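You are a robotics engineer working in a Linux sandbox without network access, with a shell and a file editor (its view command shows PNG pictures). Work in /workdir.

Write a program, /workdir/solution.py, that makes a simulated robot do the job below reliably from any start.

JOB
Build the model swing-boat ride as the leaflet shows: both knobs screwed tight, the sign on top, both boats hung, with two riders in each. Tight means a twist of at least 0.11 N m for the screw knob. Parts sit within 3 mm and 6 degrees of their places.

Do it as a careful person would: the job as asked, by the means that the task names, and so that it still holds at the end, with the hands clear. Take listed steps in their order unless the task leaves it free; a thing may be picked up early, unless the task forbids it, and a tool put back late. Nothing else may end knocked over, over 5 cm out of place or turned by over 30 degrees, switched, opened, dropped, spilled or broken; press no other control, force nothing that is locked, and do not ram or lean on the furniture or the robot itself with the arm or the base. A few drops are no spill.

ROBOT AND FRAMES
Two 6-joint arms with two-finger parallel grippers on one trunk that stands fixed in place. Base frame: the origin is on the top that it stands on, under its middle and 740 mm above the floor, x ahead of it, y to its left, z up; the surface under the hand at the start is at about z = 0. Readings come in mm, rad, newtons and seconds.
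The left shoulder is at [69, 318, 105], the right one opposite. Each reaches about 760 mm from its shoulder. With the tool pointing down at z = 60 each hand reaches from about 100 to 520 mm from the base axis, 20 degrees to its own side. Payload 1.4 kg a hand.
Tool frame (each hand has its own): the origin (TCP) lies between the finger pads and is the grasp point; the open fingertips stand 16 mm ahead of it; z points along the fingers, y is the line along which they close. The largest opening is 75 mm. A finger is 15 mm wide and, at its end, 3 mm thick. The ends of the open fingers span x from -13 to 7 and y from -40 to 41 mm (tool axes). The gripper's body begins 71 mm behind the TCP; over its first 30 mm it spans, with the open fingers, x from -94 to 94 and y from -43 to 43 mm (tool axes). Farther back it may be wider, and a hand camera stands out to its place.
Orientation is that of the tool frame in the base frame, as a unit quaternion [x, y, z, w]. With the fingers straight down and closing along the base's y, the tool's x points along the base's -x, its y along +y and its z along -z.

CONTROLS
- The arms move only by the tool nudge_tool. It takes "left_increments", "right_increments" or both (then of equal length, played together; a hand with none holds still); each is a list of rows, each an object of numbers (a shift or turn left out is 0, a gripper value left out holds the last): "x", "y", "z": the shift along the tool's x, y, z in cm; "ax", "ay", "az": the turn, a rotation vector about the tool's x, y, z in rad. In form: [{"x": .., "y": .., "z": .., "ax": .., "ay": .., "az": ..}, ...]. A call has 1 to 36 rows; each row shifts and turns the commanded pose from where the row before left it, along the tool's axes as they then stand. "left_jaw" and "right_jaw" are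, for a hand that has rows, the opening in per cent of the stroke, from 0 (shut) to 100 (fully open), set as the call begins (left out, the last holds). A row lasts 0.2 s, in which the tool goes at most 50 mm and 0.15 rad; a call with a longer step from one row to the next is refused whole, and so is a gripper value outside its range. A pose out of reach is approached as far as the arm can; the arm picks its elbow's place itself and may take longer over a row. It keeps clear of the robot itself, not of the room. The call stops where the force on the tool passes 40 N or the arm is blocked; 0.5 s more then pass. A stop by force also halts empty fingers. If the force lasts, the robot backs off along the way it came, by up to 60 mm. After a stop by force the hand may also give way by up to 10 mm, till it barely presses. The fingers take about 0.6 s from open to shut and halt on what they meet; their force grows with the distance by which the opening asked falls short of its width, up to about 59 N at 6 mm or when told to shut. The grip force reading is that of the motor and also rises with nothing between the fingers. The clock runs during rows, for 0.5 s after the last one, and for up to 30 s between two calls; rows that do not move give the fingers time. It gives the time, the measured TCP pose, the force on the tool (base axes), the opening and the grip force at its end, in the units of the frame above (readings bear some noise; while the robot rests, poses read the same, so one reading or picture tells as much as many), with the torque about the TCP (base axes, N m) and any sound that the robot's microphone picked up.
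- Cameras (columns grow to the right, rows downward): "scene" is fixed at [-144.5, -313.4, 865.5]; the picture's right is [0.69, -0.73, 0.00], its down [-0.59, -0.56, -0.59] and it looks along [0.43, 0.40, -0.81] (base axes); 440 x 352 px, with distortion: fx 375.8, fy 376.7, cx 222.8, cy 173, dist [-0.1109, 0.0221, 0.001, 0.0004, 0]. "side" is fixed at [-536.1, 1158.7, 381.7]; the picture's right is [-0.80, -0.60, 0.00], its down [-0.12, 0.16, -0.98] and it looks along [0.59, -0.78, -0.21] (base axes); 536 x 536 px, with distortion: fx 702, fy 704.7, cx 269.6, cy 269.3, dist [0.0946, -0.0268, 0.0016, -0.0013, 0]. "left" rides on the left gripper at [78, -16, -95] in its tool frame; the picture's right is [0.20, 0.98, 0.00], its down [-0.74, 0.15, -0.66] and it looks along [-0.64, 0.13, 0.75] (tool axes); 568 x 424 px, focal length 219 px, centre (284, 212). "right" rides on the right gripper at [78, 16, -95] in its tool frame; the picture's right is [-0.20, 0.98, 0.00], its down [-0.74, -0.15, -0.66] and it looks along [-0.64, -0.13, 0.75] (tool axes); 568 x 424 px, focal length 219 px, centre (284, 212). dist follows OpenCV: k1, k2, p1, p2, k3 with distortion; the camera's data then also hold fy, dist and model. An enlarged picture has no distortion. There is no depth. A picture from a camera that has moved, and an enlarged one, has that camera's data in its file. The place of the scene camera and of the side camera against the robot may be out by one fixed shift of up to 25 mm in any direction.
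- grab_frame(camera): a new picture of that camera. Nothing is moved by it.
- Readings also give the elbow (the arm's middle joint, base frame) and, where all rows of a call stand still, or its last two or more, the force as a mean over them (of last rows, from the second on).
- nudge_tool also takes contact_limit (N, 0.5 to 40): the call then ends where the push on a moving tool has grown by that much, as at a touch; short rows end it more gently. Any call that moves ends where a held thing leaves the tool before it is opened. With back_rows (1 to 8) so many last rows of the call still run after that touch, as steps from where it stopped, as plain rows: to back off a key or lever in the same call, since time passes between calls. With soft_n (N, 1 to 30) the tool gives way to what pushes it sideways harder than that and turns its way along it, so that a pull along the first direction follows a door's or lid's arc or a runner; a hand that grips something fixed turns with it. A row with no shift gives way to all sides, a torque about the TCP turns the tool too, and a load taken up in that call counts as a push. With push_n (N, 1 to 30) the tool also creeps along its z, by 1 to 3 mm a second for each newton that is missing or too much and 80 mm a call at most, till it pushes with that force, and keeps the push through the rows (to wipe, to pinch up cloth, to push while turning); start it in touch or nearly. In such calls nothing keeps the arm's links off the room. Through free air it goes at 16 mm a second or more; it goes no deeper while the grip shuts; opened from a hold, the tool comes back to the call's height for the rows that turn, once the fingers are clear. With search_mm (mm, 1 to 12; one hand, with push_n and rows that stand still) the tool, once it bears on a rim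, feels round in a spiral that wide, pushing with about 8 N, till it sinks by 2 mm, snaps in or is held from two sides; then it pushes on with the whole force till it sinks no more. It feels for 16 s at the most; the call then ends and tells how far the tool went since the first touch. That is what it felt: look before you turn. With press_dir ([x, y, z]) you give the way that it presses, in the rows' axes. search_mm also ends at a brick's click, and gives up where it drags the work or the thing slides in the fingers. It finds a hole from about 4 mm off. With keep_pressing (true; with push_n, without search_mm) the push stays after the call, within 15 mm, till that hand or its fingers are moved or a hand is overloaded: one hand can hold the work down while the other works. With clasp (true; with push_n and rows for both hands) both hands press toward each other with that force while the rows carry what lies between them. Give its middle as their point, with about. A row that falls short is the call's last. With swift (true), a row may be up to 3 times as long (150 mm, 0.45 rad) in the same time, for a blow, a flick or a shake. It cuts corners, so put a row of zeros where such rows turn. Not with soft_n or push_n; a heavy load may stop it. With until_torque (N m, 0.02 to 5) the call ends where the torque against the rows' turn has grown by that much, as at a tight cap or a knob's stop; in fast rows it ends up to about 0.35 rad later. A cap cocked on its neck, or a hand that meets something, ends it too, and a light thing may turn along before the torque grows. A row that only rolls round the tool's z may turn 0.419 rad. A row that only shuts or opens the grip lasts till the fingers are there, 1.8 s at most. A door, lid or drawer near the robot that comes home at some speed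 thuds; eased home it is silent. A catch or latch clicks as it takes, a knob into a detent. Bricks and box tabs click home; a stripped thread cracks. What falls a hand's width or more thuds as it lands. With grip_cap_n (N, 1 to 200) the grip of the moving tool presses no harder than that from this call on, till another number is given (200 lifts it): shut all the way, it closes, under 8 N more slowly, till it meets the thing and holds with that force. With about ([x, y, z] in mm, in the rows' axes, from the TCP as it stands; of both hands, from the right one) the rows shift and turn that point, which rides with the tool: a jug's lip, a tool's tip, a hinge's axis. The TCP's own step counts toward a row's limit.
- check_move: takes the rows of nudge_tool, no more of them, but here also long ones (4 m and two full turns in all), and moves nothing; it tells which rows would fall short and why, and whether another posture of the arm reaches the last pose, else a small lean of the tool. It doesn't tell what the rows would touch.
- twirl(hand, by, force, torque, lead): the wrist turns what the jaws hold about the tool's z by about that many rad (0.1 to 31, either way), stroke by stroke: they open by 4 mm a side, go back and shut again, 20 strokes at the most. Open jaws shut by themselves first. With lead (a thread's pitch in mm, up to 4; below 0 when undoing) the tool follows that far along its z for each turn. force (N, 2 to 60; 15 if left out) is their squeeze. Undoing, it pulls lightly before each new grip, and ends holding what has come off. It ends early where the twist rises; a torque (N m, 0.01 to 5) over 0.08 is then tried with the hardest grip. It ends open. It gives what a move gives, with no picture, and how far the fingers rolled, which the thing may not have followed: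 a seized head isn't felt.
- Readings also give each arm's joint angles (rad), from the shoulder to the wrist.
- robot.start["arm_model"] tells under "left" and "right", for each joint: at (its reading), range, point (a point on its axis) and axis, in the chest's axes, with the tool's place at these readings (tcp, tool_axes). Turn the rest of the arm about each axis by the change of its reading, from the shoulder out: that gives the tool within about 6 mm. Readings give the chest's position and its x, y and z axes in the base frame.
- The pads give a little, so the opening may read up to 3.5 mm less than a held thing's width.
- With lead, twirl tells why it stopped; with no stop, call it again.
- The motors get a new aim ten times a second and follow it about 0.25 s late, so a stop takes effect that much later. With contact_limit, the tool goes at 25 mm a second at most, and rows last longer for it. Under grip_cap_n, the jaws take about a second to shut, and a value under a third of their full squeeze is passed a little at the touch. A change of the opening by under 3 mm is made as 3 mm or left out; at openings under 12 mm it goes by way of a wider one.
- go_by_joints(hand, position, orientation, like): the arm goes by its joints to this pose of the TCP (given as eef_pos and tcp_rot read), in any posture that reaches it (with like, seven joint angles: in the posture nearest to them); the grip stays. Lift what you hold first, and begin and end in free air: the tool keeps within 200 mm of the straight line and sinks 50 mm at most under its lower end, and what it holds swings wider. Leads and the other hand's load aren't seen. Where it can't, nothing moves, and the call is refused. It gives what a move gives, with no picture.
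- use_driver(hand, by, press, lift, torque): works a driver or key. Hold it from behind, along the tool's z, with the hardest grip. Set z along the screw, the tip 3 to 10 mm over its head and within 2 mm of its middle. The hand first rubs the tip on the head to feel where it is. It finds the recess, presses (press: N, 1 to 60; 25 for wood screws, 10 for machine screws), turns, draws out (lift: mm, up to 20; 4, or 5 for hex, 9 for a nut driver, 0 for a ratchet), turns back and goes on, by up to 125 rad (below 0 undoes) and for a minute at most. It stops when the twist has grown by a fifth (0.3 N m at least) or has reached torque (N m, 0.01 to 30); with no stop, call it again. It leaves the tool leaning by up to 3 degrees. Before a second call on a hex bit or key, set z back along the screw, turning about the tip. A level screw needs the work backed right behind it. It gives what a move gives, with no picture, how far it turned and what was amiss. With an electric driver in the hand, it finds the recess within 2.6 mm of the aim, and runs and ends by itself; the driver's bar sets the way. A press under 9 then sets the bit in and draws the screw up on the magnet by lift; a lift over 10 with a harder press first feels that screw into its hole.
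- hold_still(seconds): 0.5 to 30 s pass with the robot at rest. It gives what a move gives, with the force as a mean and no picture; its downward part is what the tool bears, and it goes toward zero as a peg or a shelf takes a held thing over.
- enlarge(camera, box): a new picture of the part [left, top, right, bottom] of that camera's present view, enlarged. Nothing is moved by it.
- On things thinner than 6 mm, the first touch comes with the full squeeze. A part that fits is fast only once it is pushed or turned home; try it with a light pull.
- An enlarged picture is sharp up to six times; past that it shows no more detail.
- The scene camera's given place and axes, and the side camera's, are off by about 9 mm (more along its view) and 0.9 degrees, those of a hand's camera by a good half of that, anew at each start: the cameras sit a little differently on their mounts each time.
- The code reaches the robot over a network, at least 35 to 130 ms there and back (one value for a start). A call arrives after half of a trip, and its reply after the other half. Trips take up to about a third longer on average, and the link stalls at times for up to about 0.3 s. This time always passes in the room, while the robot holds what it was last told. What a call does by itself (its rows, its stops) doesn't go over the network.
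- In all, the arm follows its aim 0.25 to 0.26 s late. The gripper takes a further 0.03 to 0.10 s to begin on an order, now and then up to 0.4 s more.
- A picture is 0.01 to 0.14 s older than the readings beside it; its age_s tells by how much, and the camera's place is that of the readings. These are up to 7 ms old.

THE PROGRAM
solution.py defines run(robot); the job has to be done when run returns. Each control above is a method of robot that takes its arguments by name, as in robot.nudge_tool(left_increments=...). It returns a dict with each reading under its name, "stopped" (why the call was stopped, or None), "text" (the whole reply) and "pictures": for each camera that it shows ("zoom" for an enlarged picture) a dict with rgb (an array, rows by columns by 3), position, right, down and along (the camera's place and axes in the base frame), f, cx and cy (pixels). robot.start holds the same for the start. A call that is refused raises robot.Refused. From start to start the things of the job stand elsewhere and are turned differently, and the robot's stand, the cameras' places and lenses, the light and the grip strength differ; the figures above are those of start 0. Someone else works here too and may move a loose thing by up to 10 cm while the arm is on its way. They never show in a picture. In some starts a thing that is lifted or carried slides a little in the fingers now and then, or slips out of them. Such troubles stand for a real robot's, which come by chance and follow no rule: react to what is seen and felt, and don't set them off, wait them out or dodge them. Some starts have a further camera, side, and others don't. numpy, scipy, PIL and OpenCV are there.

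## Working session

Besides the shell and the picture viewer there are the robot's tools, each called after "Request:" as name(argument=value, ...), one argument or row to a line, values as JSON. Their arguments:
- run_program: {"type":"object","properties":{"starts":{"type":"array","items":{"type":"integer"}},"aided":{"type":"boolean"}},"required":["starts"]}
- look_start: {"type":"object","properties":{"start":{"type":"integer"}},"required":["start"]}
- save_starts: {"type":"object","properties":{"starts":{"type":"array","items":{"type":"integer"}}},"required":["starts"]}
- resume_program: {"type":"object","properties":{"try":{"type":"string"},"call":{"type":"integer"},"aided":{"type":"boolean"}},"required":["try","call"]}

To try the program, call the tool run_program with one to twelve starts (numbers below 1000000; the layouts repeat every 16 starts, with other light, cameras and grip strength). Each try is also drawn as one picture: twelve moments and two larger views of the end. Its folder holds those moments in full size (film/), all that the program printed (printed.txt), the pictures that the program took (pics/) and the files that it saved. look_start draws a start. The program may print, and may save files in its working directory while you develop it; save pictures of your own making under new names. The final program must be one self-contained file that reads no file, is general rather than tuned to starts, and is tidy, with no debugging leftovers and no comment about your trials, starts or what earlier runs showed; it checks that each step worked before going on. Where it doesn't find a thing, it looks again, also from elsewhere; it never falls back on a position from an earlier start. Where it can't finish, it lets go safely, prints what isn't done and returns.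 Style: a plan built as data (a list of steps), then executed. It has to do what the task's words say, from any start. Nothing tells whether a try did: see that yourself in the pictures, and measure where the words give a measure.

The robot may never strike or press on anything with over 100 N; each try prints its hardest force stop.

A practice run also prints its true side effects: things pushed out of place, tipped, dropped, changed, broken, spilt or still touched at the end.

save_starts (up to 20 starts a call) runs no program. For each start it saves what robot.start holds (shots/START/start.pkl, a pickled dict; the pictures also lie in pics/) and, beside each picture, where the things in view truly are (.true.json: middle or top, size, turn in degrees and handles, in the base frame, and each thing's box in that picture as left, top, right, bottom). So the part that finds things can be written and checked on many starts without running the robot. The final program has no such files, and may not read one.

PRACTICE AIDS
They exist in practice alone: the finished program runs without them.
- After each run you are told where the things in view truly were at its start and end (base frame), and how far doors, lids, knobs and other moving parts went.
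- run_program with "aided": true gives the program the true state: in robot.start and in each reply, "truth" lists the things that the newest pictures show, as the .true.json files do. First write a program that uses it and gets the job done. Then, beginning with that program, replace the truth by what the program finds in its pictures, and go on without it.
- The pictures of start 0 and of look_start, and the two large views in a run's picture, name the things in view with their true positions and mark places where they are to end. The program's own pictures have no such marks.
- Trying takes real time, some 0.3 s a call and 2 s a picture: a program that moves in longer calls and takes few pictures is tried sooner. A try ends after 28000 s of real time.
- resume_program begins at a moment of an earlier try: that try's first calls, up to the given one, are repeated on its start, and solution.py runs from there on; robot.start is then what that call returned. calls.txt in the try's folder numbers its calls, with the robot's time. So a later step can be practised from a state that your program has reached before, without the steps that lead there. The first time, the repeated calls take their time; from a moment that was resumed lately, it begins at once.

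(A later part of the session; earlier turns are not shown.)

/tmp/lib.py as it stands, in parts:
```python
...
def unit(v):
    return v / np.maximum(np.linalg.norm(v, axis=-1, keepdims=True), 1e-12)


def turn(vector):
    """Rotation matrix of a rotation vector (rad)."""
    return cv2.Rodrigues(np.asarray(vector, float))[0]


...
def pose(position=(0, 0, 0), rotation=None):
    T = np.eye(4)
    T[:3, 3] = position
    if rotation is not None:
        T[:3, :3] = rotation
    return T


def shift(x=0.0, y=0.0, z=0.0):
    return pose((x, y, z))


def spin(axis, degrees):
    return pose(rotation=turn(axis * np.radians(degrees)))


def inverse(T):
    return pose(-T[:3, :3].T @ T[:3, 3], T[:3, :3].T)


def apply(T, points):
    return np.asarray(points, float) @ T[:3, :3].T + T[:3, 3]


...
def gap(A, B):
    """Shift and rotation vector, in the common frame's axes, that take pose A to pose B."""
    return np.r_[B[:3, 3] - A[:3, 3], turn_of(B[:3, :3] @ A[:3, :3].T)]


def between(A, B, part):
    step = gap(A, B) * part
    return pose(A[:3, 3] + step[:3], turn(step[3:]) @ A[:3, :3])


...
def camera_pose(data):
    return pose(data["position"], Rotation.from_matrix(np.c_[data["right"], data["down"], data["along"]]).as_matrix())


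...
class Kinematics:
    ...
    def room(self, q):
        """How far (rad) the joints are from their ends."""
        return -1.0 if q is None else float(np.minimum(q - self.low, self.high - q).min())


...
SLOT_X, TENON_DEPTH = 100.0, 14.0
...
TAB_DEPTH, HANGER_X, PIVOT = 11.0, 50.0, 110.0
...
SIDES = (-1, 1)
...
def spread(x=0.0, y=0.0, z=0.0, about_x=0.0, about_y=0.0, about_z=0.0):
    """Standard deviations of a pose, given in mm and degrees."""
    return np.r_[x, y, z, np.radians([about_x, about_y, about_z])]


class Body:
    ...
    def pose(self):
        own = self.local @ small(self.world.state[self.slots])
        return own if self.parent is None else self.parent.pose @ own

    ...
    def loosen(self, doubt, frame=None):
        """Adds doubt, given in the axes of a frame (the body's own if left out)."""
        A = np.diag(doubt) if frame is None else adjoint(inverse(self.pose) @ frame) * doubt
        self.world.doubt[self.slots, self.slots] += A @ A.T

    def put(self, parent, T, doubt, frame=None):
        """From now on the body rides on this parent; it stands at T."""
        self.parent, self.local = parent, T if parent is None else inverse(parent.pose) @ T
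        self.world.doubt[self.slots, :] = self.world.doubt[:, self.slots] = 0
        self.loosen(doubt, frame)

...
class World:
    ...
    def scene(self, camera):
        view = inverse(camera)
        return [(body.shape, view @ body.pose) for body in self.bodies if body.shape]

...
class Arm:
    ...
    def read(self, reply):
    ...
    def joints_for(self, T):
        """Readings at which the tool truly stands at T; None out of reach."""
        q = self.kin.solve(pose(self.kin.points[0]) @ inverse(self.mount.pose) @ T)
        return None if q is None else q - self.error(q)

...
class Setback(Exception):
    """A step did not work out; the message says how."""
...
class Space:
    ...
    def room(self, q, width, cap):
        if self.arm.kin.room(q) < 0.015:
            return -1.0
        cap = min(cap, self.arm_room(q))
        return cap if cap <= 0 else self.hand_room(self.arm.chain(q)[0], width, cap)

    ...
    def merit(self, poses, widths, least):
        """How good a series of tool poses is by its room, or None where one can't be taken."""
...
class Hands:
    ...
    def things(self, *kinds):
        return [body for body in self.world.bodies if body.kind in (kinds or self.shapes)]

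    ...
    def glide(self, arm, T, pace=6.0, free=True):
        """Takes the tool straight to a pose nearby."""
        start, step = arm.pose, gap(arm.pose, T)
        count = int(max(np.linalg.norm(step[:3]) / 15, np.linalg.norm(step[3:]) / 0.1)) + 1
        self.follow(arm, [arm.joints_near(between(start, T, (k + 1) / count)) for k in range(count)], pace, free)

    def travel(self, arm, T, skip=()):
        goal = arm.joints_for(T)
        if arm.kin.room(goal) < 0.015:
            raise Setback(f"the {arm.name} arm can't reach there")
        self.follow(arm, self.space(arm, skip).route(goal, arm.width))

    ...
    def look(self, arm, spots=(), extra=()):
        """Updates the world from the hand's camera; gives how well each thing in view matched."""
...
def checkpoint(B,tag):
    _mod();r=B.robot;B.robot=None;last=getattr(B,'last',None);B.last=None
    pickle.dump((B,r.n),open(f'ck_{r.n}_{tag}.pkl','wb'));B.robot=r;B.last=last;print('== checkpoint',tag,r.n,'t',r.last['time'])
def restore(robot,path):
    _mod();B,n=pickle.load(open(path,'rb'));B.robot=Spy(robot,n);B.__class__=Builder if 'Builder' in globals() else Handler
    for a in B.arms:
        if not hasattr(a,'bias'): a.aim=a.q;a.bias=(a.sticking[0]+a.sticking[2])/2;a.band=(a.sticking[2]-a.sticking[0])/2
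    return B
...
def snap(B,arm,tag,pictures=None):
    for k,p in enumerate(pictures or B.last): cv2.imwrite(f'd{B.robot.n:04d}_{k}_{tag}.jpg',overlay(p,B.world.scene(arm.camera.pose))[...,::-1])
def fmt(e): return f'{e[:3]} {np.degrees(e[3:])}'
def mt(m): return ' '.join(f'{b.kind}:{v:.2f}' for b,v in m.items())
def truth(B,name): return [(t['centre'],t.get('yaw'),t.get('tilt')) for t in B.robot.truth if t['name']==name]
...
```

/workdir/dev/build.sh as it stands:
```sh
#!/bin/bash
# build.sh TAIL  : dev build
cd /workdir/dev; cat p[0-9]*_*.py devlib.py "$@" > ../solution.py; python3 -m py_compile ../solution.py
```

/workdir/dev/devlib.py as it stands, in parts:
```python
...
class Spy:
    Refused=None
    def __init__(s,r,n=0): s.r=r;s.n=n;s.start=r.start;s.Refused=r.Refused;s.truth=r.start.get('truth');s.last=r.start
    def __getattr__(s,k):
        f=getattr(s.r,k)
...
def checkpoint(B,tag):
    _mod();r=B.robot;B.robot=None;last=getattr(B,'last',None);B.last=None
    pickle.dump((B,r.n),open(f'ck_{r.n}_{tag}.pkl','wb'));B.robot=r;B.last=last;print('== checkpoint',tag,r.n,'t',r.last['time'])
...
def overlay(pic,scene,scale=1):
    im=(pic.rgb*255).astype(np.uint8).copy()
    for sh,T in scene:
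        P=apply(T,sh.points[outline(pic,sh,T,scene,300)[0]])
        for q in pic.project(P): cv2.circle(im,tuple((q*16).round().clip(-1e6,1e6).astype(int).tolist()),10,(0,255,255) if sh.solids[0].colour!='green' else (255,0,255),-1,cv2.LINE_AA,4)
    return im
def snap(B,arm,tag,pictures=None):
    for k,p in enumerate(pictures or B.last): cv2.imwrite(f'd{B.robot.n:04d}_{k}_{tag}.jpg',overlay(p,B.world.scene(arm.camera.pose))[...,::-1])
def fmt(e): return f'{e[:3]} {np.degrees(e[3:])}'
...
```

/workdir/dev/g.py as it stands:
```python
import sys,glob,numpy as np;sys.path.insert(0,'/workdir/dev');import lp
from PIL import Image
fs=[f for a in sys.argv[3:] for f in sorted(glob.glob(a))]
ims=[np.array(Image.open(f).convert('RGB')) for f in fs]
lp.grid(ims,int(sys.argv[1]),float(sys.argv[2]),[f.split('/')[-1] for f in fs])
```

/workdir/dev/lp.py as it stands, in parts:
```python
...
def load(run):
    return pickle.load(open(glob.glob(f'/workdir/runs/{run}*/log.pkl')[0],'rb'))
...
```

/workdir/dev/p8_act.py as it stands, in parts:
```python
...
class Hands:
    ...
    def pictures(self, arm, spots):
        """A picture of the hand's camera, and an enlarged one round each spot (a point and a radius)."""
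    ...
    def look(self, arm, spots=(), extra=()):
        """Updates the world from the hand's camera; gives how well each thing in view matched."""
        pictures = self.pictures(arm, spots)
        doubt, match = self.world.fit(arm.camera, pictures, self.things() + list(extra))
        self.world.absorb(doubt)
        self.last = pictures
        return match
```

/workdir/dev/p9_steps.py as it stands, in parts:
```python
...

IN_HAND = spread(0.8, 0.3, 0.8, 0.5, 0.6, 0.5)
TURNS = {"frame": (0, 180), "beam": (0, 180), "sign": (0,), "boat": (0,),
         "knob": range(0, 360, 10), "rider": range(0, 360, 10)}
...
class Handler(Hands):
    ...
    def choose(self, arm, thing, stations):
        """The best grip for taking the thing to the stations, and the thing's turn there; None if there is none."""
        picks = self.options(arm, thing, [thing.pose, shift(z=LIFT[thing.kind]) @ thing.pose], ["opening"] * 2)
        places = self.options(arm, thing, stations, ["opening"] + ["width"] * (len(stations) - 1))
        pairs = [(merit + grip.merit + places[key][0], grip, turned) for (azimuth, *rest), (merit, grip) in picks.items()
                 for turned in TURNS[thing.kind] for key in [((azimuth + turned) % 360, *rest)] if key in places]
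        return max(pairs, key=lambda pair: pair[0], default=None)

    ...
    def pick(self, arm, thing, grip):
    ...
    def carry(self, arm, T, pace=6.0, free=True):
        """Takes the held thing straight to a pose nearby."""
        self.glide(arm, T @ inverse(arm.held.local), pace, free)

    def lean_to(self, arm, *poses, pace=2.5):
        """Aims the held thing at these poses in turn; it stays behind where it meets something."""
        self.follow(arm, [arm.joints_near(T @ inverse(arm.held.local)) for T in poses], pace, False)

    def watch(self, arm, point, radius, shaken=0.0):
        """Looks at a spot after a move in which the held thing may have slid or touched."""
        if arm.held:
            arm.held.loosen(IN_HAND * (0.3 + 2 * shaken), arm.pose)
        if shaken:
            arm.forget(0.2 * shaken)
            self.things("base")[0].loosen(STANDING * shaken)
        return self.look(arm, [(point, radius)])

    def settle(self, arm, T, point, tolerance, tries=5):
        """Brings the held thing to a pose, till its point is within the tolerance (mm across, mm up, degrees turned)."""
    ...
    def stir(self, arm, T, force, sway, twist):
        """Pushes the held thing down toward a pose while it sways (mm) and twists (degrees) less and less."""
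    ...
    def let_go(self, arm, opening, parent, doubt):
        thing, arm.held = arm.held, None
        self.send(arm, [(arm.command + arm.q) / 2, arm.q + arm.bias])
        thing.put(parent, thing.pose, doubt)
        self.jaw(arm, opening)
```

View /workdir/start0/pics/000_scene.png

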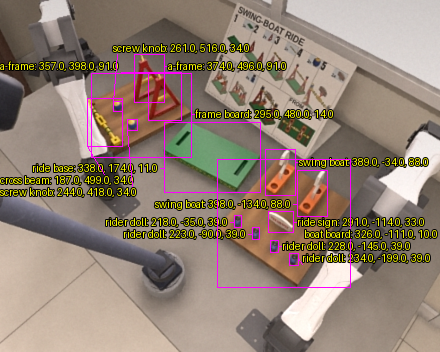

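```bash
cd /workdir/dev; python3 - <<'E'
s=open('p9_steps.py').read()
s+='''
    def withdraw(self, arm):
        """Takes the open fingers clear of what they stand round."""
        space, T = self.space(arm), arm.pose

        def worth(end):
            rooms = [space.room(arm.joints_for(between(T, end, k / 4)), arm.width, 14) for k in range(1, 5)]
            return 3 * min(rooms) + sum(rooms) - 10 * np.linalg.norm(gap(T, end)[3:])

        self.glide(arm, max((shift(z=up) @ T @ shift(z=-back) @ spin(Y, -tilt)
                             for up, back in ((0, 38), (18, 26), (30, 12), (38, 0), (-8, 38)) for tilt in (0, 8, 16, -8)),
                            key=worth))
'''
open('p9_steps.py','w').write(s)
E
cat > x11.py <<'E'
def rel(thing,G): return fmt(gap(np.eye(4),inverse(G)@thing.pose))
def tuck(B,L,place,along,across,depth,tilt,roll=7):
    th=L.held;V=along+across-depth*Z;u,w=unit(along),unit(across)
    def at(a,c,z,part=1): return place()@shift(*(V+a*u+c*w+(depth+z)*Z))@pose(rotation=turn(np.cross(Z,u*tilt+w*roll)*np.radians(part)))@shift(*-V)
    def low(): return np.array([u,w,Z])@(apply(inverse(place())@th.pose,V)-V-depth*Z)
    o=[];sp=B.space(L,[th])
    print('room',sp.merit([at(*a)@inverse(th.local) for a in((-5,-3,4),(3,2.5,-4.5))],[6,6],0))
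    for d in(1.8,2.6,1.2,3.4):
        B.carry(L,at(-5,-3,4));B.watch(L,place()[:3,3],35,.3);B.settle(L,at(-5,-3,2.5),V,(1.3,1.3,.8));snap(B,L,'tuck')
        B.lean_to(L,at(-5,-3,-d),at(-3,3,-d-.5),at(3,2.5,-4.5),pace=1.5);o.append(low())
        if low()[2]<-2.3: break
    else: print(*[x.round(1) for x in o]);return False
    B.lean_to(L,at(3,.5,-5,0),at(2,0,-9,0));o.append(low())
    if low()[2]>-6.5: B.stir(L,at(1.5,0,-9,0),.5,1.5,1.8);o.append(low())
    if low()[2]<-5.5: B.lean_to(L,at(0,0,-depth,0));B.stir(L,at(0,0,-depth,0),1.5,1,1);o.append(low())
    B.watch(L,place()[:3,3],35,1);print(*[x.round(1) for x in o],rel(th,place()),truth(B,'ride sign'))
    return low()[2]<2.5-depth
def run(robot):
    B=restore(robot,'/workdir/runs/028_start0/ck_515_near.pkl')
    L=B.arms[0];base=B.things('base')[0];L.aim=L.q
    B.withdraw(L)
    sg=B.things('sign')[0];G=base.pose@shift(0,0,169)
    m,g,tn=B.choose(L,sg,[G,shift(z=22)@G]);print(m,g.azimuth,g.tilt,g.width)
    m=B.pick(L,sg,g);print(mt(m),L.width,fmt(gap(inverse(g.pose),sg.local)));snap(B,L,'held')
    place=lambda:base.pose@shift(0,0,169)
    B.travel(L,shift(z=24)@place()@inverse(sg.local));B.watch(L,G[:3,3],50);snap(B,L,'over');checkpoint(B,'sign0')
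    for k,(sx,sy) in enumerate(((1,-1),(-1,-1),(1,1),(-1,1),(1,-1),(-1,-1),(1,1))):
        try: ok=tuck(B,L,place,12*sx*X,3*sy*Y,11,10,10);print('   ',ok,sx,sy)
        except Setback as e: print(e);ok=False
        if ok and k>2: break
        B.glide(L,shift(z=16-(inverse(place())@sg.pose)[2,3])@L.pose,3,False);B.watch(L,G[:3,3],40,1)
    B.let_go(L,g.opening,base,spread(1,1,2,2,1,1));B.withdraw(L);m=B.look(L);print(rel(sg,place()),truth(B,'ride sign'),truth(B,'cross beam'));snap(B,L,'done')
    sg.put(base,place(),spread(.3,.3,.1,.1,.2,.3));checkpoint(B,'sign')
E
./build.sh x11.py
```

```text
(no output)
```

Request:
resume_program(
  try="028_start0",
  call=515,
  aided=true,
)

```text
start 0: the program crashed; ended at 1056 s after 176 calls; force stops 0; side effects: none; picture: runs/030_start0/film.png
truly, at the start (base frame, mm): ride base middle [338.0, 174.0, 11.0], turned -79.0 degrees; a-frame middle [374.0, 496.0, 91.0], turned -100.0 degrees; a-frame middle [357.0, 398.0, 91.0], turned -100.0 degrees; cross beam middle [187.0, 499.0, 34.0], turned -100.0 degrees; swing boat middle [389.0, -34.0, 88.0], turned -85.0 degrees; swing boat middle [398.0, -134.0, 88.0], turned -85.0 degrees; rider doll middle [218.0, -35.0, 39.0], turned -85.0 degrees; rider doll middle [223.0, -90.0, 39.0], turned -85.0 degrees; rider doll middle [228.0, -145.0, 39.0], turned -85.0 degrees; rider doll middle [234.0, -199.0, 39.0], turned -85.0 degrees; ride sign middle [291.0, -114.0, 33.0], turned -85.0 degrees; screw knob middle [261.0, 516.0, 34.0], turned -100.0 degrees; screw knob middle [244.0, 418.0, 34.0], turned -100.0 degrees; frame board middle [295.0, 480.0, 14.0], turned -100.0 degrees; boat board middle [326.0, -111.0, 10.0], turned -85.0 degrees
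truly, at the end (base frame, mm): ride base middle [331.0, 193.0, 11.0], turned -62.0 degrees; a-frame middle [285.0, 281.0, 93.0], turned 117.0 degrees; a-frame middle [377.0, 104.0, 93.0], turned 118.0 degrees; cross beam middle [331.0, 192.0, 163.0], turned 118.0 degrees; swing boat middle [389.0, -34.0, 88.0], turned -85.0 degrees; swing boat middle [398.0, -134.0, 88.0], turned -85.0 degrees; rider doll middle [218.0, -35.0, 39.0], turned -85.0 degrees; rider doll middle [223.0, -90.0, 39.0], turned -85.0 degrees; rider doll middle [228.0, -145.0, 39.0], turned -85.0 degrees; rider doll middle [234.0, -199.0, 39.0], turned -85.0 degrees; ride sign middle [132.0, 138.0, 3.0], turned -71.0 degrees; screw knob middle [261.0, 516.0, 34.0], turned -100.0 degrees; screw knob middle [285.0, 281.0, 183.0], turned 162.0 degrees; boat board middle [326.0, -111.0, 10.0], turned -85.0 degrees; frame board middle [295.0, 480.0, 14.0], turned -100.0 degrees
4  1.5 -2.1] [ 0.3  1.3 -2.3] [ 0.6 -0.4 -1.3] [ 0.8 -0.1 -0.3]
    False 1 -1
room 1.31563495809415
[ 1.1  1.6 -1.2] [ 0.9  0.9 -1.4] [ 0.5  1.5 -1.5] [-2.8  0.3  1.2]
    False -1 -1
room None
   # 596 left hand out of reach, approached as far as the arm can row 1 (row 1: joint 4 at its end (1 is at the shoulder); short by 4.0 mm and 0.07 rad)
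the left arm stopped: out of reach
room 0.7850249177072907
[-2.3 -4.   1.6] [-4.6 -3.6  0.8] [-7.3 -3.7  1.5] [-7.2 -4.3  2.1]
    False -1 1
room 0.5289204192007727
[-12.2 -17.2   1.5] [-7.1 -2.4  4.7] [-5.5 -6.7  0.6] [-1.7 -3.1  1.6]
    False 1 -1
room 0.376048605467156
[ 17.   64.2 -48.5] [ 21.1  70.4 -53.6] [ 20.7  69.6 -56.7] [-15.48 -71.99 -52.39] [-18.1    6.81  -4.28] [([267.0, 147.0, 119.0], -65.0, 27)]
    True -1 -1
   # 691 left hand out of reach, approached as far as the arm can row 6 (row 6: joint 4 at its end (1 is at the shoulder); short by 7.0 mm and 0.017 rad)
Traceback (most recent call last):
  File "solution.py", line 1138, in run
    B.let_go(L,g.opening,base,spread(1,1,2,2,1,1));B.withdraw(L);m=B.look(L);print(rel(sg,place()),truth(B,'ride sign'),truth(B,'cross beam'));snap(B,L,'done')
                                                   ~~~~~~~~~~^^^
  File "solution.py", line 1039, in withdraw
    self.glide(arm, max((shift(z=up) @ T @ shift(z=-back) @ spin(Y, -tilt)
    ~~~~~~~~~~^^^^^^^^^^^^^^^^^^^^^^^^^^^^^^^^^^^^^^^^^^^^^^^^^^^^^^^^^^^^
  File "solution.py", line 908, in glide
    self.follow(arm, [arm.joints_near(between(start, T, (k + 1) / count)) for k in range(count)], pace, free)
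    ~~~~~~~~~~~^^^^^^^^^^^^^^^^^^^^^^^^^^^^^^^^^^^^^^^^^^^^^^^^^^^^^^^^^^^^^^^^^^^^^^^^^^^^^^^^^^^^^^^^^^^^^^
  File "solution.py", line 896, in follow
    self.send(arm, commands)
    ~~~~~~~~~^^^^^^^^^^^^^^^
  File "solution.py", line 883, in send
    raise Setback(f"the {arm.name} arm stopped: {reply['stopped'] or 'out of reach'}")
<run_path>.Setback: the left arm stopped: out of reach
```

```bash
cd /workdir/runs/030_start0; head -20 printed.txt; ls *.jpg | head -60; python3 ../../dev/g.py 3 0.8 'd052*_1_*.jpg' 'd053*_1_*.jpg' 'd054*_1_*.jpg' 'd055*_1_*.jpg' 'd056*_1_*.jpg'
```

```text
1.8718316926233172 0 30 6
board:0.98 boat:0.68 boat:0.65 rider:0.87 rider:0.82 rider:0.94 sign:0.65 5.1 [-1.   -0.37 -1.16] [0.46 0.02 0.66]
== checkpoint sign0 533 t 862.3
room 1.3223776753649479
[ 0.4  1.5 -2.1] [ 0.3  1.3 -2.3] [ 0.6 -0.4 -1.3] [ 0.8 -0.1 -0.3]
    False 1 -1
room 1.31563495809415
[ 1.1  1.6 -1.2] [ 0.9  0.9 -1.4] [ 0.5  1.5 -1.5] [-2.8  0.3  1.2]
    False -1 -1
room None
   # 596 left hand out of reach, approached as far as the arm can row 1 (row 1: joint 4 at its end (1 is at the shoulder); short by 4.0 mm and 0.07 rad)
the left arm stopped: out of reach
room 0.7850249177072907
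[-2.3 -4.   1.6] [-4.6 -3.6  0.8] [-7.3 -3.7  1.5] [-7.2 -4.3  2.1]
    False -1 1
room 0.5289204192007727
[-12.2 -17.2   1.5] [-7.1 -2.4  4.7] [-5.5 -6.7  0.6] [-1.7 -3.1  1.6]
    False 1 -1
room 0.376048605467156
[ 17.   64.2 -48.5] [ 21.1  70.4 -53.6] [ 20.7  69.6 -56.7] [-15.48 -71.99 -52.39] [-18.1    6.81  -4.28] [([267.0, 147.0, 119.0], -65.0, 27)]
d0530_0_held.jpg
d0530_1_held.jpg
d0533_0_over.jpg
d0533_1_over.jpg
d0540_0_tuck.jpg
d0540_1_tuck.jpg
d0548_0_tuck.jpg
d0548_1_tuck.jpg
d0553_0_tuck.jpg
d0553_1_tuck.jpg
d0558_0_tuck.jpg
d0558_1_tuck.jpg
d0567_0_tuck.jpg
d0567_1_tuck.jpg
d0572_0_tuck.jpg
d0572_1_tuck.jpg
d0577_0_tuck.jpg
d0577_1_tuck.jpg
d0583_0_tuck.jpg
d0583_1_tuck.jpg
d0595_0_tuck.jpg
d0595_1_tuck.jpg
d0607_0_tuck.jpg
d0607_1_tuck.jpg
d0613_0_tuck.jpg
d0613_1_tuck.jpg
d0622_0_tuck.jpg
d0622_1_tuck.jpg
d0631_0_tuck.jpg
d0631_1_tuck.jpg
d0643_0_tuck.jpg
d0643_1_tuck.jpg
d0652_0_tuck.jpg
d0652_1_tuck.jpg
d0661_0_tuck.jpg
d0661_1_tuck.jpg
d0670_0_tuck.jpg
d0670_1_tuck.jpg
d0682_0_tuck.jpg
d0682_1_tuck.jpg
```

View /tmp/m.png

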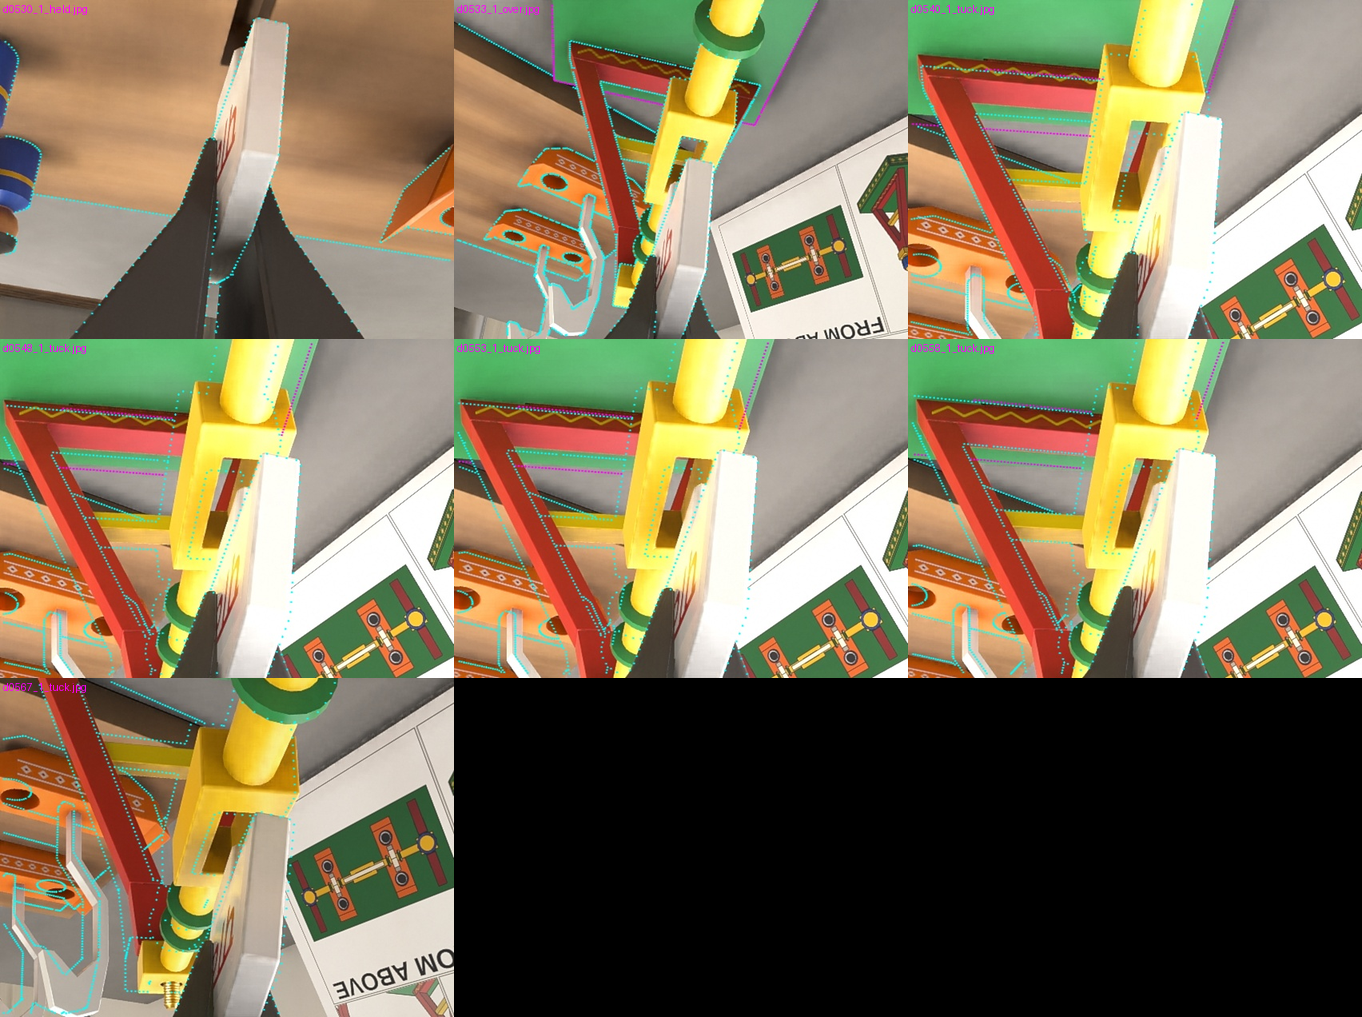

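```bash
cd /workdir/dev; python3 - <<'E'
s=open('devlib.py').read()
s=s.replace("overlay(p,B.world.scene(arm.camera.pose))","overlay(p,B.last_scene)")
s=s.replace("last=getattr(B,'last',None);B.last=None","last=getattr(B,'last',None);B.last=None;B.last_scene=None")
s+='''def rel(thing,G): return fmt(gap(np.eye(4),inverse(G)@thing.pose))
def peek(B,arm,point,radius,tag):
    ps=B.pictures(arm,[(point,radius)]);B.last_scene=B.world.scene(arm.camera.pose);snap(B,arm,tag,ps[1:])
def side(B,point,half=45,cam='side'):
    d=B.robot.start0['pictures'][cam];p=apply(inverse(camera_pose(d)),point);c=p[:2]/p[2]*d['f']+[d['cx'],d['cy']]
    r=B.robot.enlarge(camera=cam,box=[int(v) for v in np.r_[c-half,c+half]]);cv2.imwrite(f'd{B.robot.n:04d}_1_{cam}.jpg',r['pictures']['zoom']['rgb'][...,::-1])
'''
s=s.replace("s.last=r.start\n","s.last=r.start;s.start0=pickle.load(open('/workdir/shots/0/start.pkl','rb'))\n")
open('devlib.py','w').write(s)
s=open('p8_act.py').read()
s=s.replace("self.last = pictures\n","self.last, self.last_scene = pictures, self.world.scene(arm.camera.pose)\n")
open('p8_act.py','w').write(s)
E
cat > x12.py <<'E'
def run(robot):
    B=restore(robot,'/workdir/runs/030_start0/ck_533_sign0.pkl')
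    L=B.arms[0];base=B.things('base')[0];th=sg=L.held
    place=lambda:base.pose@shift(0,0,169)
    print(np.degrees(L.q),np.degrees(L.kin.low),np.degrees(L.kin.high))
    along,across,depth,tilt,roll=12*X,-3*Y,11,10,10
    V=along+across-depth*Z;u,w=unit(along),unit(across)
    def at(a,c,z,part=1): return place()@shift(*(V+a*u+c*w+(depth+z)*Z))@pose(rotation=turn(np.cross(Z,u*tilt+w*roll)*np.radians(part)))@shift(*-V)
    def low(): return np.array([u,w,Z])@(apply(inverse(place())@th.pose,V)-V-depth*Z)
    def show(t): a=low();peek(B,L,place()[:3,3],22,t);side(B,place()[:3,3]);m=B.watch(L,place()[:3,3],35,.3);snap(B,L,t+'w',B.last[1:]);print(t,a,low(),mt(m),truth(B,'ride sign'),L.force)
    B.carry(L,at(-5,-3,4));B.watch(L,place()[:3,3],35,.3);B.settle(L,at(-5,-3,2.5),V,(1.3,1.3,.8));show('a')
    B.lean_to(L,at(-5,-3,-1.8),pace=1.5);show('b')
    B.lean_to(L,at(-3,3,-2.3),pace=1.5);show('c')
    B.lean_to(L,at(3,2.5,-4.5),pace=1.5);show('d')
E
./build.sh x12.py
```

```text
(no output)
```

Request:
resume_program(
  try="030_start0",
  call=533,
  aided=true,
)

```text
start 0: the program ran to its end; ended at 873 s after 27 calls; force stops 0; side effects: ride sign is still touched; picture: runs/031_start0/film.png
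truly, at the start (base frame, mm): ride base middle [338.0, 174.0, 11.0], turned -79.0 degrees; a-frame middle [374.0, 496.0, 91.0], turned -100.0 degrees; a-frame middle [357.0, 398.0, 91.0], turned -100.0 degrees; cross beam middle [187.0, 499.0, 34.0], turned -100.0 degrees; swing boat middle [389.0, -34.0, 88.0], turned -85.0 degrees; swing boat middle [398.0, -134.0, 88.0], turned -85.0 degrees; rider doll middle [218.0, -35.0, 39.0], turned -85.0 degrees; rider doll middle [223.0, -90.0, 39.0], turned -85.0 degrees; rider doll middle [228.0, -145.0, 39.0], turned -85.0 degrees; rider doll middle [234.0, -199.0, 39.0], turned -85.0 degrees; ride sign middle [291.0, -114.0, 33.0], turned -85.0 degrees; screw knob middle [261.0, 516.0, 34.0], turned -100.0 degrees; screw knob middle [244.0, 418.0, 34.0], turned -100.0 degrees; frame board middle [295.0, 480.0, 14.0], turned -100.0 degrees; boat board middle [326.0, -111.0, 10.0], turned -85.0 degrees
truly, at the end (base frame, mm): ride base middle [324.0, 168.0, 11.0], turned -62.0 degrees; a-frame middle [277.0, 256.0, 93.0], turned 117.0 degrees; a-frame middle [370.0, 79.0, 93.0], turned 117.0 degrees; cross beam middle [323.0, 167.0, 163.0], turned 118.0 degrees; swing boat middle [389.0, -34.0, 88.0], turned -85.0 degrees; swing boat middle [398.0, -134.0, 88.0], turned -85.0 degrees; rider doll middle [218.0, -35.0, 39.0], turned -85.0 degrees; rider doll middle [223.0, -90.0, 39.0], turned -85.0 degrees; rider doll middle [228.0, -145.0, 39.0], turned -85.0 degrees; rider doll middle [234.0, -199.0, 39.0], turned -85.0 degrees; ride sign middle [321.0, 161.0, 191.0], turned -60.0 degrees; screw knob middle [261.0, 516.0, 34.0], turned -100.0 degrees; screw knob middle [277.0, 256.0, 183.0], turned 162.0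 degrees; swing-boat ride leaflet middle [614.0, 174.0, 133.0], turned -91.0 degrees; boat board middle [326.0, -111.0, 10.0], turned -85.0 degrees; frame board middle [295.0, 480.0, 14.0], turned -100.0 degrees
[ 19.43  -4.92  90.52  73.38  69.54 -37.03] [-148.  -88.    2.  -88.    2. -118.] [173. 118. 152.  88. 178. 118.]
a [-4.79 -3.13  1.22] [-4.8  -2.88  1.06] board:0.96 base:0.97 frame:0.75 beam:0.89 boat:0.70 boat:0.62 rider:0.87 rider:0.86 rider:0.86 rider:0.97 sign:0.40 [([323.0, 167.0, 195.0], -60.0, 15)] [1.3 0.2 3.4]
b [-5.5  -3.08 -0.59] [-5.5  -3.18  0.28] board:0.96 base:0.98 frame:0.77 beam:0.90 boat:0.72 boat:0.60 rider:0.90 rider:0.81 rider:0.89 rider:0.94 sign:0.37 [([322.0, 168.0, 194.0], -60.0, 15)] [ 3.8 -1.4  4.9]
c [-3.47  0.49 -0.52] [-3.6   0.45  0.01] board:0.95 base:0.97 frame:0.78 beam:0.89 boat:0.73 boat:0.58 rider:0.85 rider:0.93 rider:0.71 rider:0.93 sign:0.35 [([320.0, 164.0, 193.0], -60.0, 15)] [1.4 0.6 2.5]
d [ 0.05  1.14 -2.04] [-0.18  1.25 -1.94] board:0.95 base:0.98 frame:0.76 beam:0.90 boat:0.75 boat:0.83 rider:0.85 rider:0.77 rider:0.78 rider:0.94 sign:0.46 [([321.0, 161.0, 191.0], -60.0, 15)] [-4.   4.2 -2.8]
```

```bash
cd /workdir/runs/031_start0; python3 ../../dev/g.py 3 0.8 'd*.jpg'
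```

```text
(no output)
```

View /tmp/m.png

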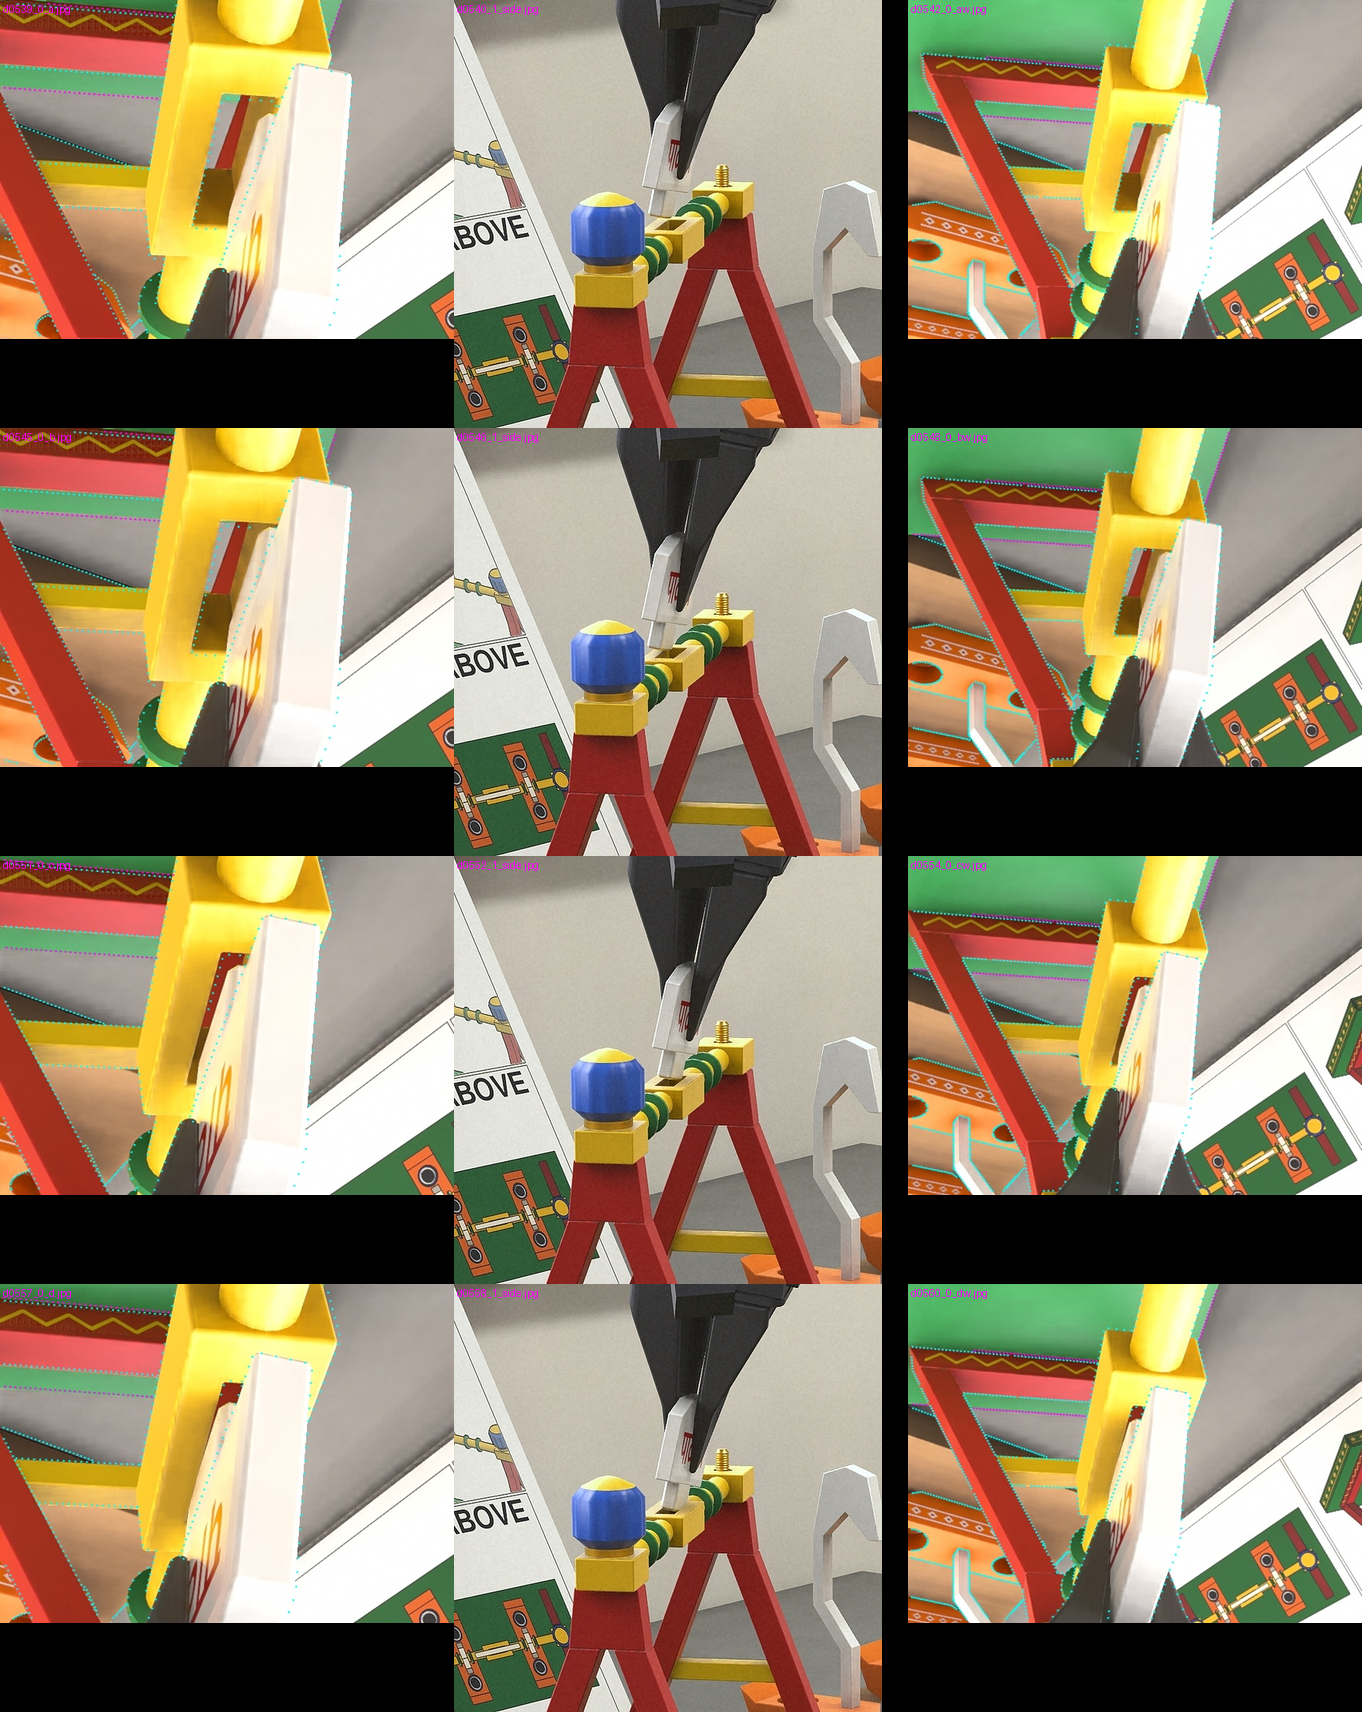

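```bash
cd /workdir/dev; cat > p9a_build.py <<'E'


# ---------------------------------------------------------------- fitting the parts

class Builder(Handler):
    """Each routine begins with the part held over its place, and ends with it still held, in its place."""

    def offset(self, arm, place, point=(0, 0, 0)):
        """How far a point of the held thing is from where it belongs, in the place's axes."""
        return apply(inverse(place()) @ arm.held.pose, point) - point

    def tuck(self, arm, place, half, depth, tilt, roll):
        """Feeds a tenon into its slot: a tilted corner finds the slot's walls, then the part is set upright."""
        def at(along, across, height, part=1.0, ways=None):
            u, w = ways or best
            corner = half[0] * u + half[1] * w - depth * Z
            leaning = turn(np.cross(Z, u * tilt + w * roll) * np.radians(part))
            return place() @ pose(corner + along * u + across * w + (depth + height) * Z, leaning) @ shift(*-corner)

        def worth(ways):
            poses = [at(*spot, ways=ways) @ inverse(arm.held.local) for spot in ((-5, -3, 4), (3, 2.5, -4.5))]
            merit = space.merit(poses, [arm.width] * 2, 0.5)
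            return -np.inf if merit is None else merit

        space, (length, width) = self.space(arm, [arm.held]), half[2]
        best = max(((s * length, t * width) for s in SIDES for t in SIDES), key=worth)
        corner = half[0] * best[0] + half[1] * best[1] - depth * Z
        sunk = lambda: depth - self.offset(arm, place, corner)[2]
        for dip in (1.8, 2.6, 1.2, 3.4, 2.2, 1.5):
            self.carry(arm, at(-5, -3, 4))
            self.watch(arm, place()[:3, 3], half[0] + 22, 0.3)
            self.settle(arm, at(-5, -3, 2.5), corner, (1.3, 1.3, 0.6))
            self.lean_to(arm, at(-5, -3, -dip), at(-3, 3.5, -dip - 0.5), at(3, 2.5, -4.5), pace=1.5)
            o=[self.offset(arm, place, corner)-depth*Z]
            if sunk() > 1.2:
                self.lean_to(arm, at(3, 0.5, -5, 0), at(2, 0, -9, 0))
                o+=[self.offset(arm, place, corner)-depth*Z]
                if sunk() < 6.5:
                    self.stir(arm, at(1.5, 0, -9, 0), 0.5, 1.5, 1.8)
                    o+=[self.offset(arm, place, corner)-depth*Z]
            if sunk() > 5.5:
                self.lean_to(arm, place())
                self.stir(arm, place(), 1.5, 1, 1)
                self.watch(arm, place()[:3, 3], half[0] + 22, 1)
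                print(*[x.round(1) for x in o],rel(arm.held,place()))
                if self.offset(arm, place)[2] < 2.5:
                    return
            else: print(*[x.round(1) for x in o])
            self.glide(arm, shift(z=max(0.0, sunk()) + 4) @ arm.pose, 3, False)
        raise Setback(f"the {arm.held.kind} does not go into its slot")

    def fit_frame(self, arm, place):
        self.tuck(arm, place, (30, 6, (Y, X)), TENON_DEPTH, 6, 7)

    def fit_sign(self, arm, place):
        self.tuck(arm, place, (12, 3, (X, Y)), TAB_DEPTH, 9, 9)
E
python3 - <<'E'
s=open('p9_steps.py').read()
s=s.replace("IN_HAND = spread(0.8, 0.3, 0.8, 0.5, 0.6, 0.5)","IN_HAND = spread(0.8, 0.3, 0.8, 0.5, 0.6, 0.5)\nCREEP = spread(0.8, 0.12, 0.8, 0.25, 0.7, 0.25)")
s=s.replace("arm.held.loosen(IN_HAND * (0.3 + 2 * shaken), arm.pose)","arm.held.loosen(CREEP * (0.3 + 2 * shaken), arm.pose)")
open('p9_steps.py','w').write(s)
E
cat > x12.py <<'E'
def run(robot):
    B=restore(robot,'/workdir/runs/030_start0/ck_533_sign0.pkl')
    L=B.arms[0];base=B.things('base')[0];th=sg=L.held
    place=lambda:base.pose@shift(0,0,169)
    for k in range(6):
        B.fit_sign(L,place);print('  ',truth(B,'ride sign'),truth(B,'ride base'))
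        if k<5: B.glide(L,shift(z=20)@L.pose,3,False);B.watch(L,place()[:3,3],40,1)
    B.let_go(L,30,base,spread(1,1,2,2,1,1));B.withdraw(L);m=B.look(L);print(rel(sg,place()),truth(B,'ride sign'),truth(B,'cross beam'));snap(B,L,'done')
    sg.put(base,place(),spread(.3,.3,.1,.1,.2,.3));checkpoint(B,'sign')
E
ls p[0-9]*_*.py; ./build.sh x12.py
```

```text
p0_head.py
p1_geom.py
p2_vision.py
p3_kin.py
p4_parts.py
p5_track.py
p6_arm.py
p7_plan.py
p8_act.py
p9_steps.py
p9a_build.py
```

Request:
resume_program(
  try="030_start0",
  call=533,
  aided=true,
)

```text
start 0: the program crashed; ended at 954 s after 58 calls; force stops 0; side effects: ride sign is still touched; picture: runs/032_start0/film.png
truly, at the start (base frame, mm): ride base middle [338.0, 174.0, 11.0], turned -79.0 degrees; a-frame middle [374.0, 496.0, 91.0], turned -100.0 degrees; a-frame middle [357.0, 398.0, 91.0], turned -100.0 degrees; cross beam middle [187.0, 499.0, 34.0], turned -100.0 degrees; swing boat middle [389.0, -34.0, 88.0], turned -85.0 degrees; swing boat middle [398.0, -134.0, 88.0], turned -85.0 degrees; rider doll middle [218.0, -35.0, 39.0], turned -85.0 degrees; rider doll middle [223.0, -90.0, 39.0], turned -85.0 degrees; rider doll middle [228.0, -145.0, 39.0], turned -85.0 degrees; rider doll middle [234.0, -199.0, 39.0], turned -85.0 degrees; ride sign middle [291.0, -114.0, 33.0], turned -85.0 degrees; screw knob middle [261.0, 516.0, 34.0], turned -100.0 degrees; screw knob middle [244.0, 418.0, 34.0], turned -100.0 degrees; frame board middle [295.0, 480.0, 14.0], turned -100.0 degrees; boat board middle [326.0, -111.0, 10.0], turned -85.0 degrees
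truly, at the end (base frame, mm): ride base middle [324.0, 168.0, 11.0], turned -62.0 degrees; a-frame middle [277.0, 256.0, 93.0], turned 117.0 degrees; a-frame middle [370.0, 79.0, 93.0], turned 117.0 degrees; cross beam middle [323.0, 167.0, 163.0], turned 118.0 degrees; swing boat middle [389.0, -34.0, 88.0], turned -85.0 degrees; swing boat middle [398.0, -134.0, 88.0], turned -85.0 degrees; rider doll middle [218.0, -35.0, 39.0], turned -85.0 degrees; rider doll middle [223.0, -90.0, 39.0], turned -85.0 degrees; rider doll middle [228.0, -145.0, 39.0], turned -85.0 degrees; rider doll middle [234.0, -199.0, 39.0], turned -85.0 degrees; ride sign middle [322.0, 165.0, 194.0], turned -60.0 degrees; screw knob middle [261.0, 516.0, 34.0], turned -100.0 degrees; screw knob middle [277.0, 256.0, 183.0], turned 162.0 degrees; swing-boat ride leaflet middle [614.0, 174.0, 133.0], turned -91.0 degrees; boat board middle [326.0, -111.0, 10.0], turned -85.0 degrees; frame board middle [295.0, 480.0, 14.0], turned -100.0 degrees
[-1.4 -1.8 -2.2] [-0.8 -1.6 -7.8] [-0.55 -0.33  2.02] [ 0.7  -2.35  0.36]
   [([324.0, 167.0, 182.0], -61.0, 1)] [([324.0, 168.0, 11.0], -62.0, 0)]
[ 1.3 -0.2 -1.3] [-1.2 -1.4 -5.4] [ 0.3 -0.8 -7.2] [-0.16 -0.36  4.47] [ 0.59 -0.94  1.08]
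[ 0.9 -0.5  0.6]
[2.4 0.1 0.7]
[1.4 0.2 0.6]
[ 2.4 -0.5  0.8]
[2.3 0.3 1.5]
Traceback (most recent call last):
  File "solution.py", line 1175, in run
    B.fit_sign(L,place);print('  ',truth(B,'ride sign'),truth(B,'ride base'))
    ~~~~~~~~~~^^^^^^^^^
  File "solution.py", line 1098, in fit_sign
    self.tuck(arm, place, (12, 3, (X, Y)), TAB_DEPTH, 9, 9)
    ~~~~~~~~~^^^^^^^^^^^^^^^^^^^^^^^^^^^^^^^^^^^^^^^^^^^^^^
  File "solution.py", line 1092, in tuck
    raise Setback(f"the {arm.held.kind} does not go into its slot")
<run_path>.Setback: the sign does not go into its slot
```

```bash
cd /workdir/runs/032_start0; ls pics | grep -c png; ls pics | grep zoom.png | tail -14 | tr '\n' ' '; python3 ../../dev/g.py 4 0.6 $(ls pics/*zoom*.png | tail -12)
```

```text
21
595_zoom.png 598_zoom.png 609_zoom.png 612_zoom.png 615_zoom.png 626_zoom.png 630_zoom.png 635_zoom.png 641_zoom.png 647_zoom.png 652_zoom.png 
```

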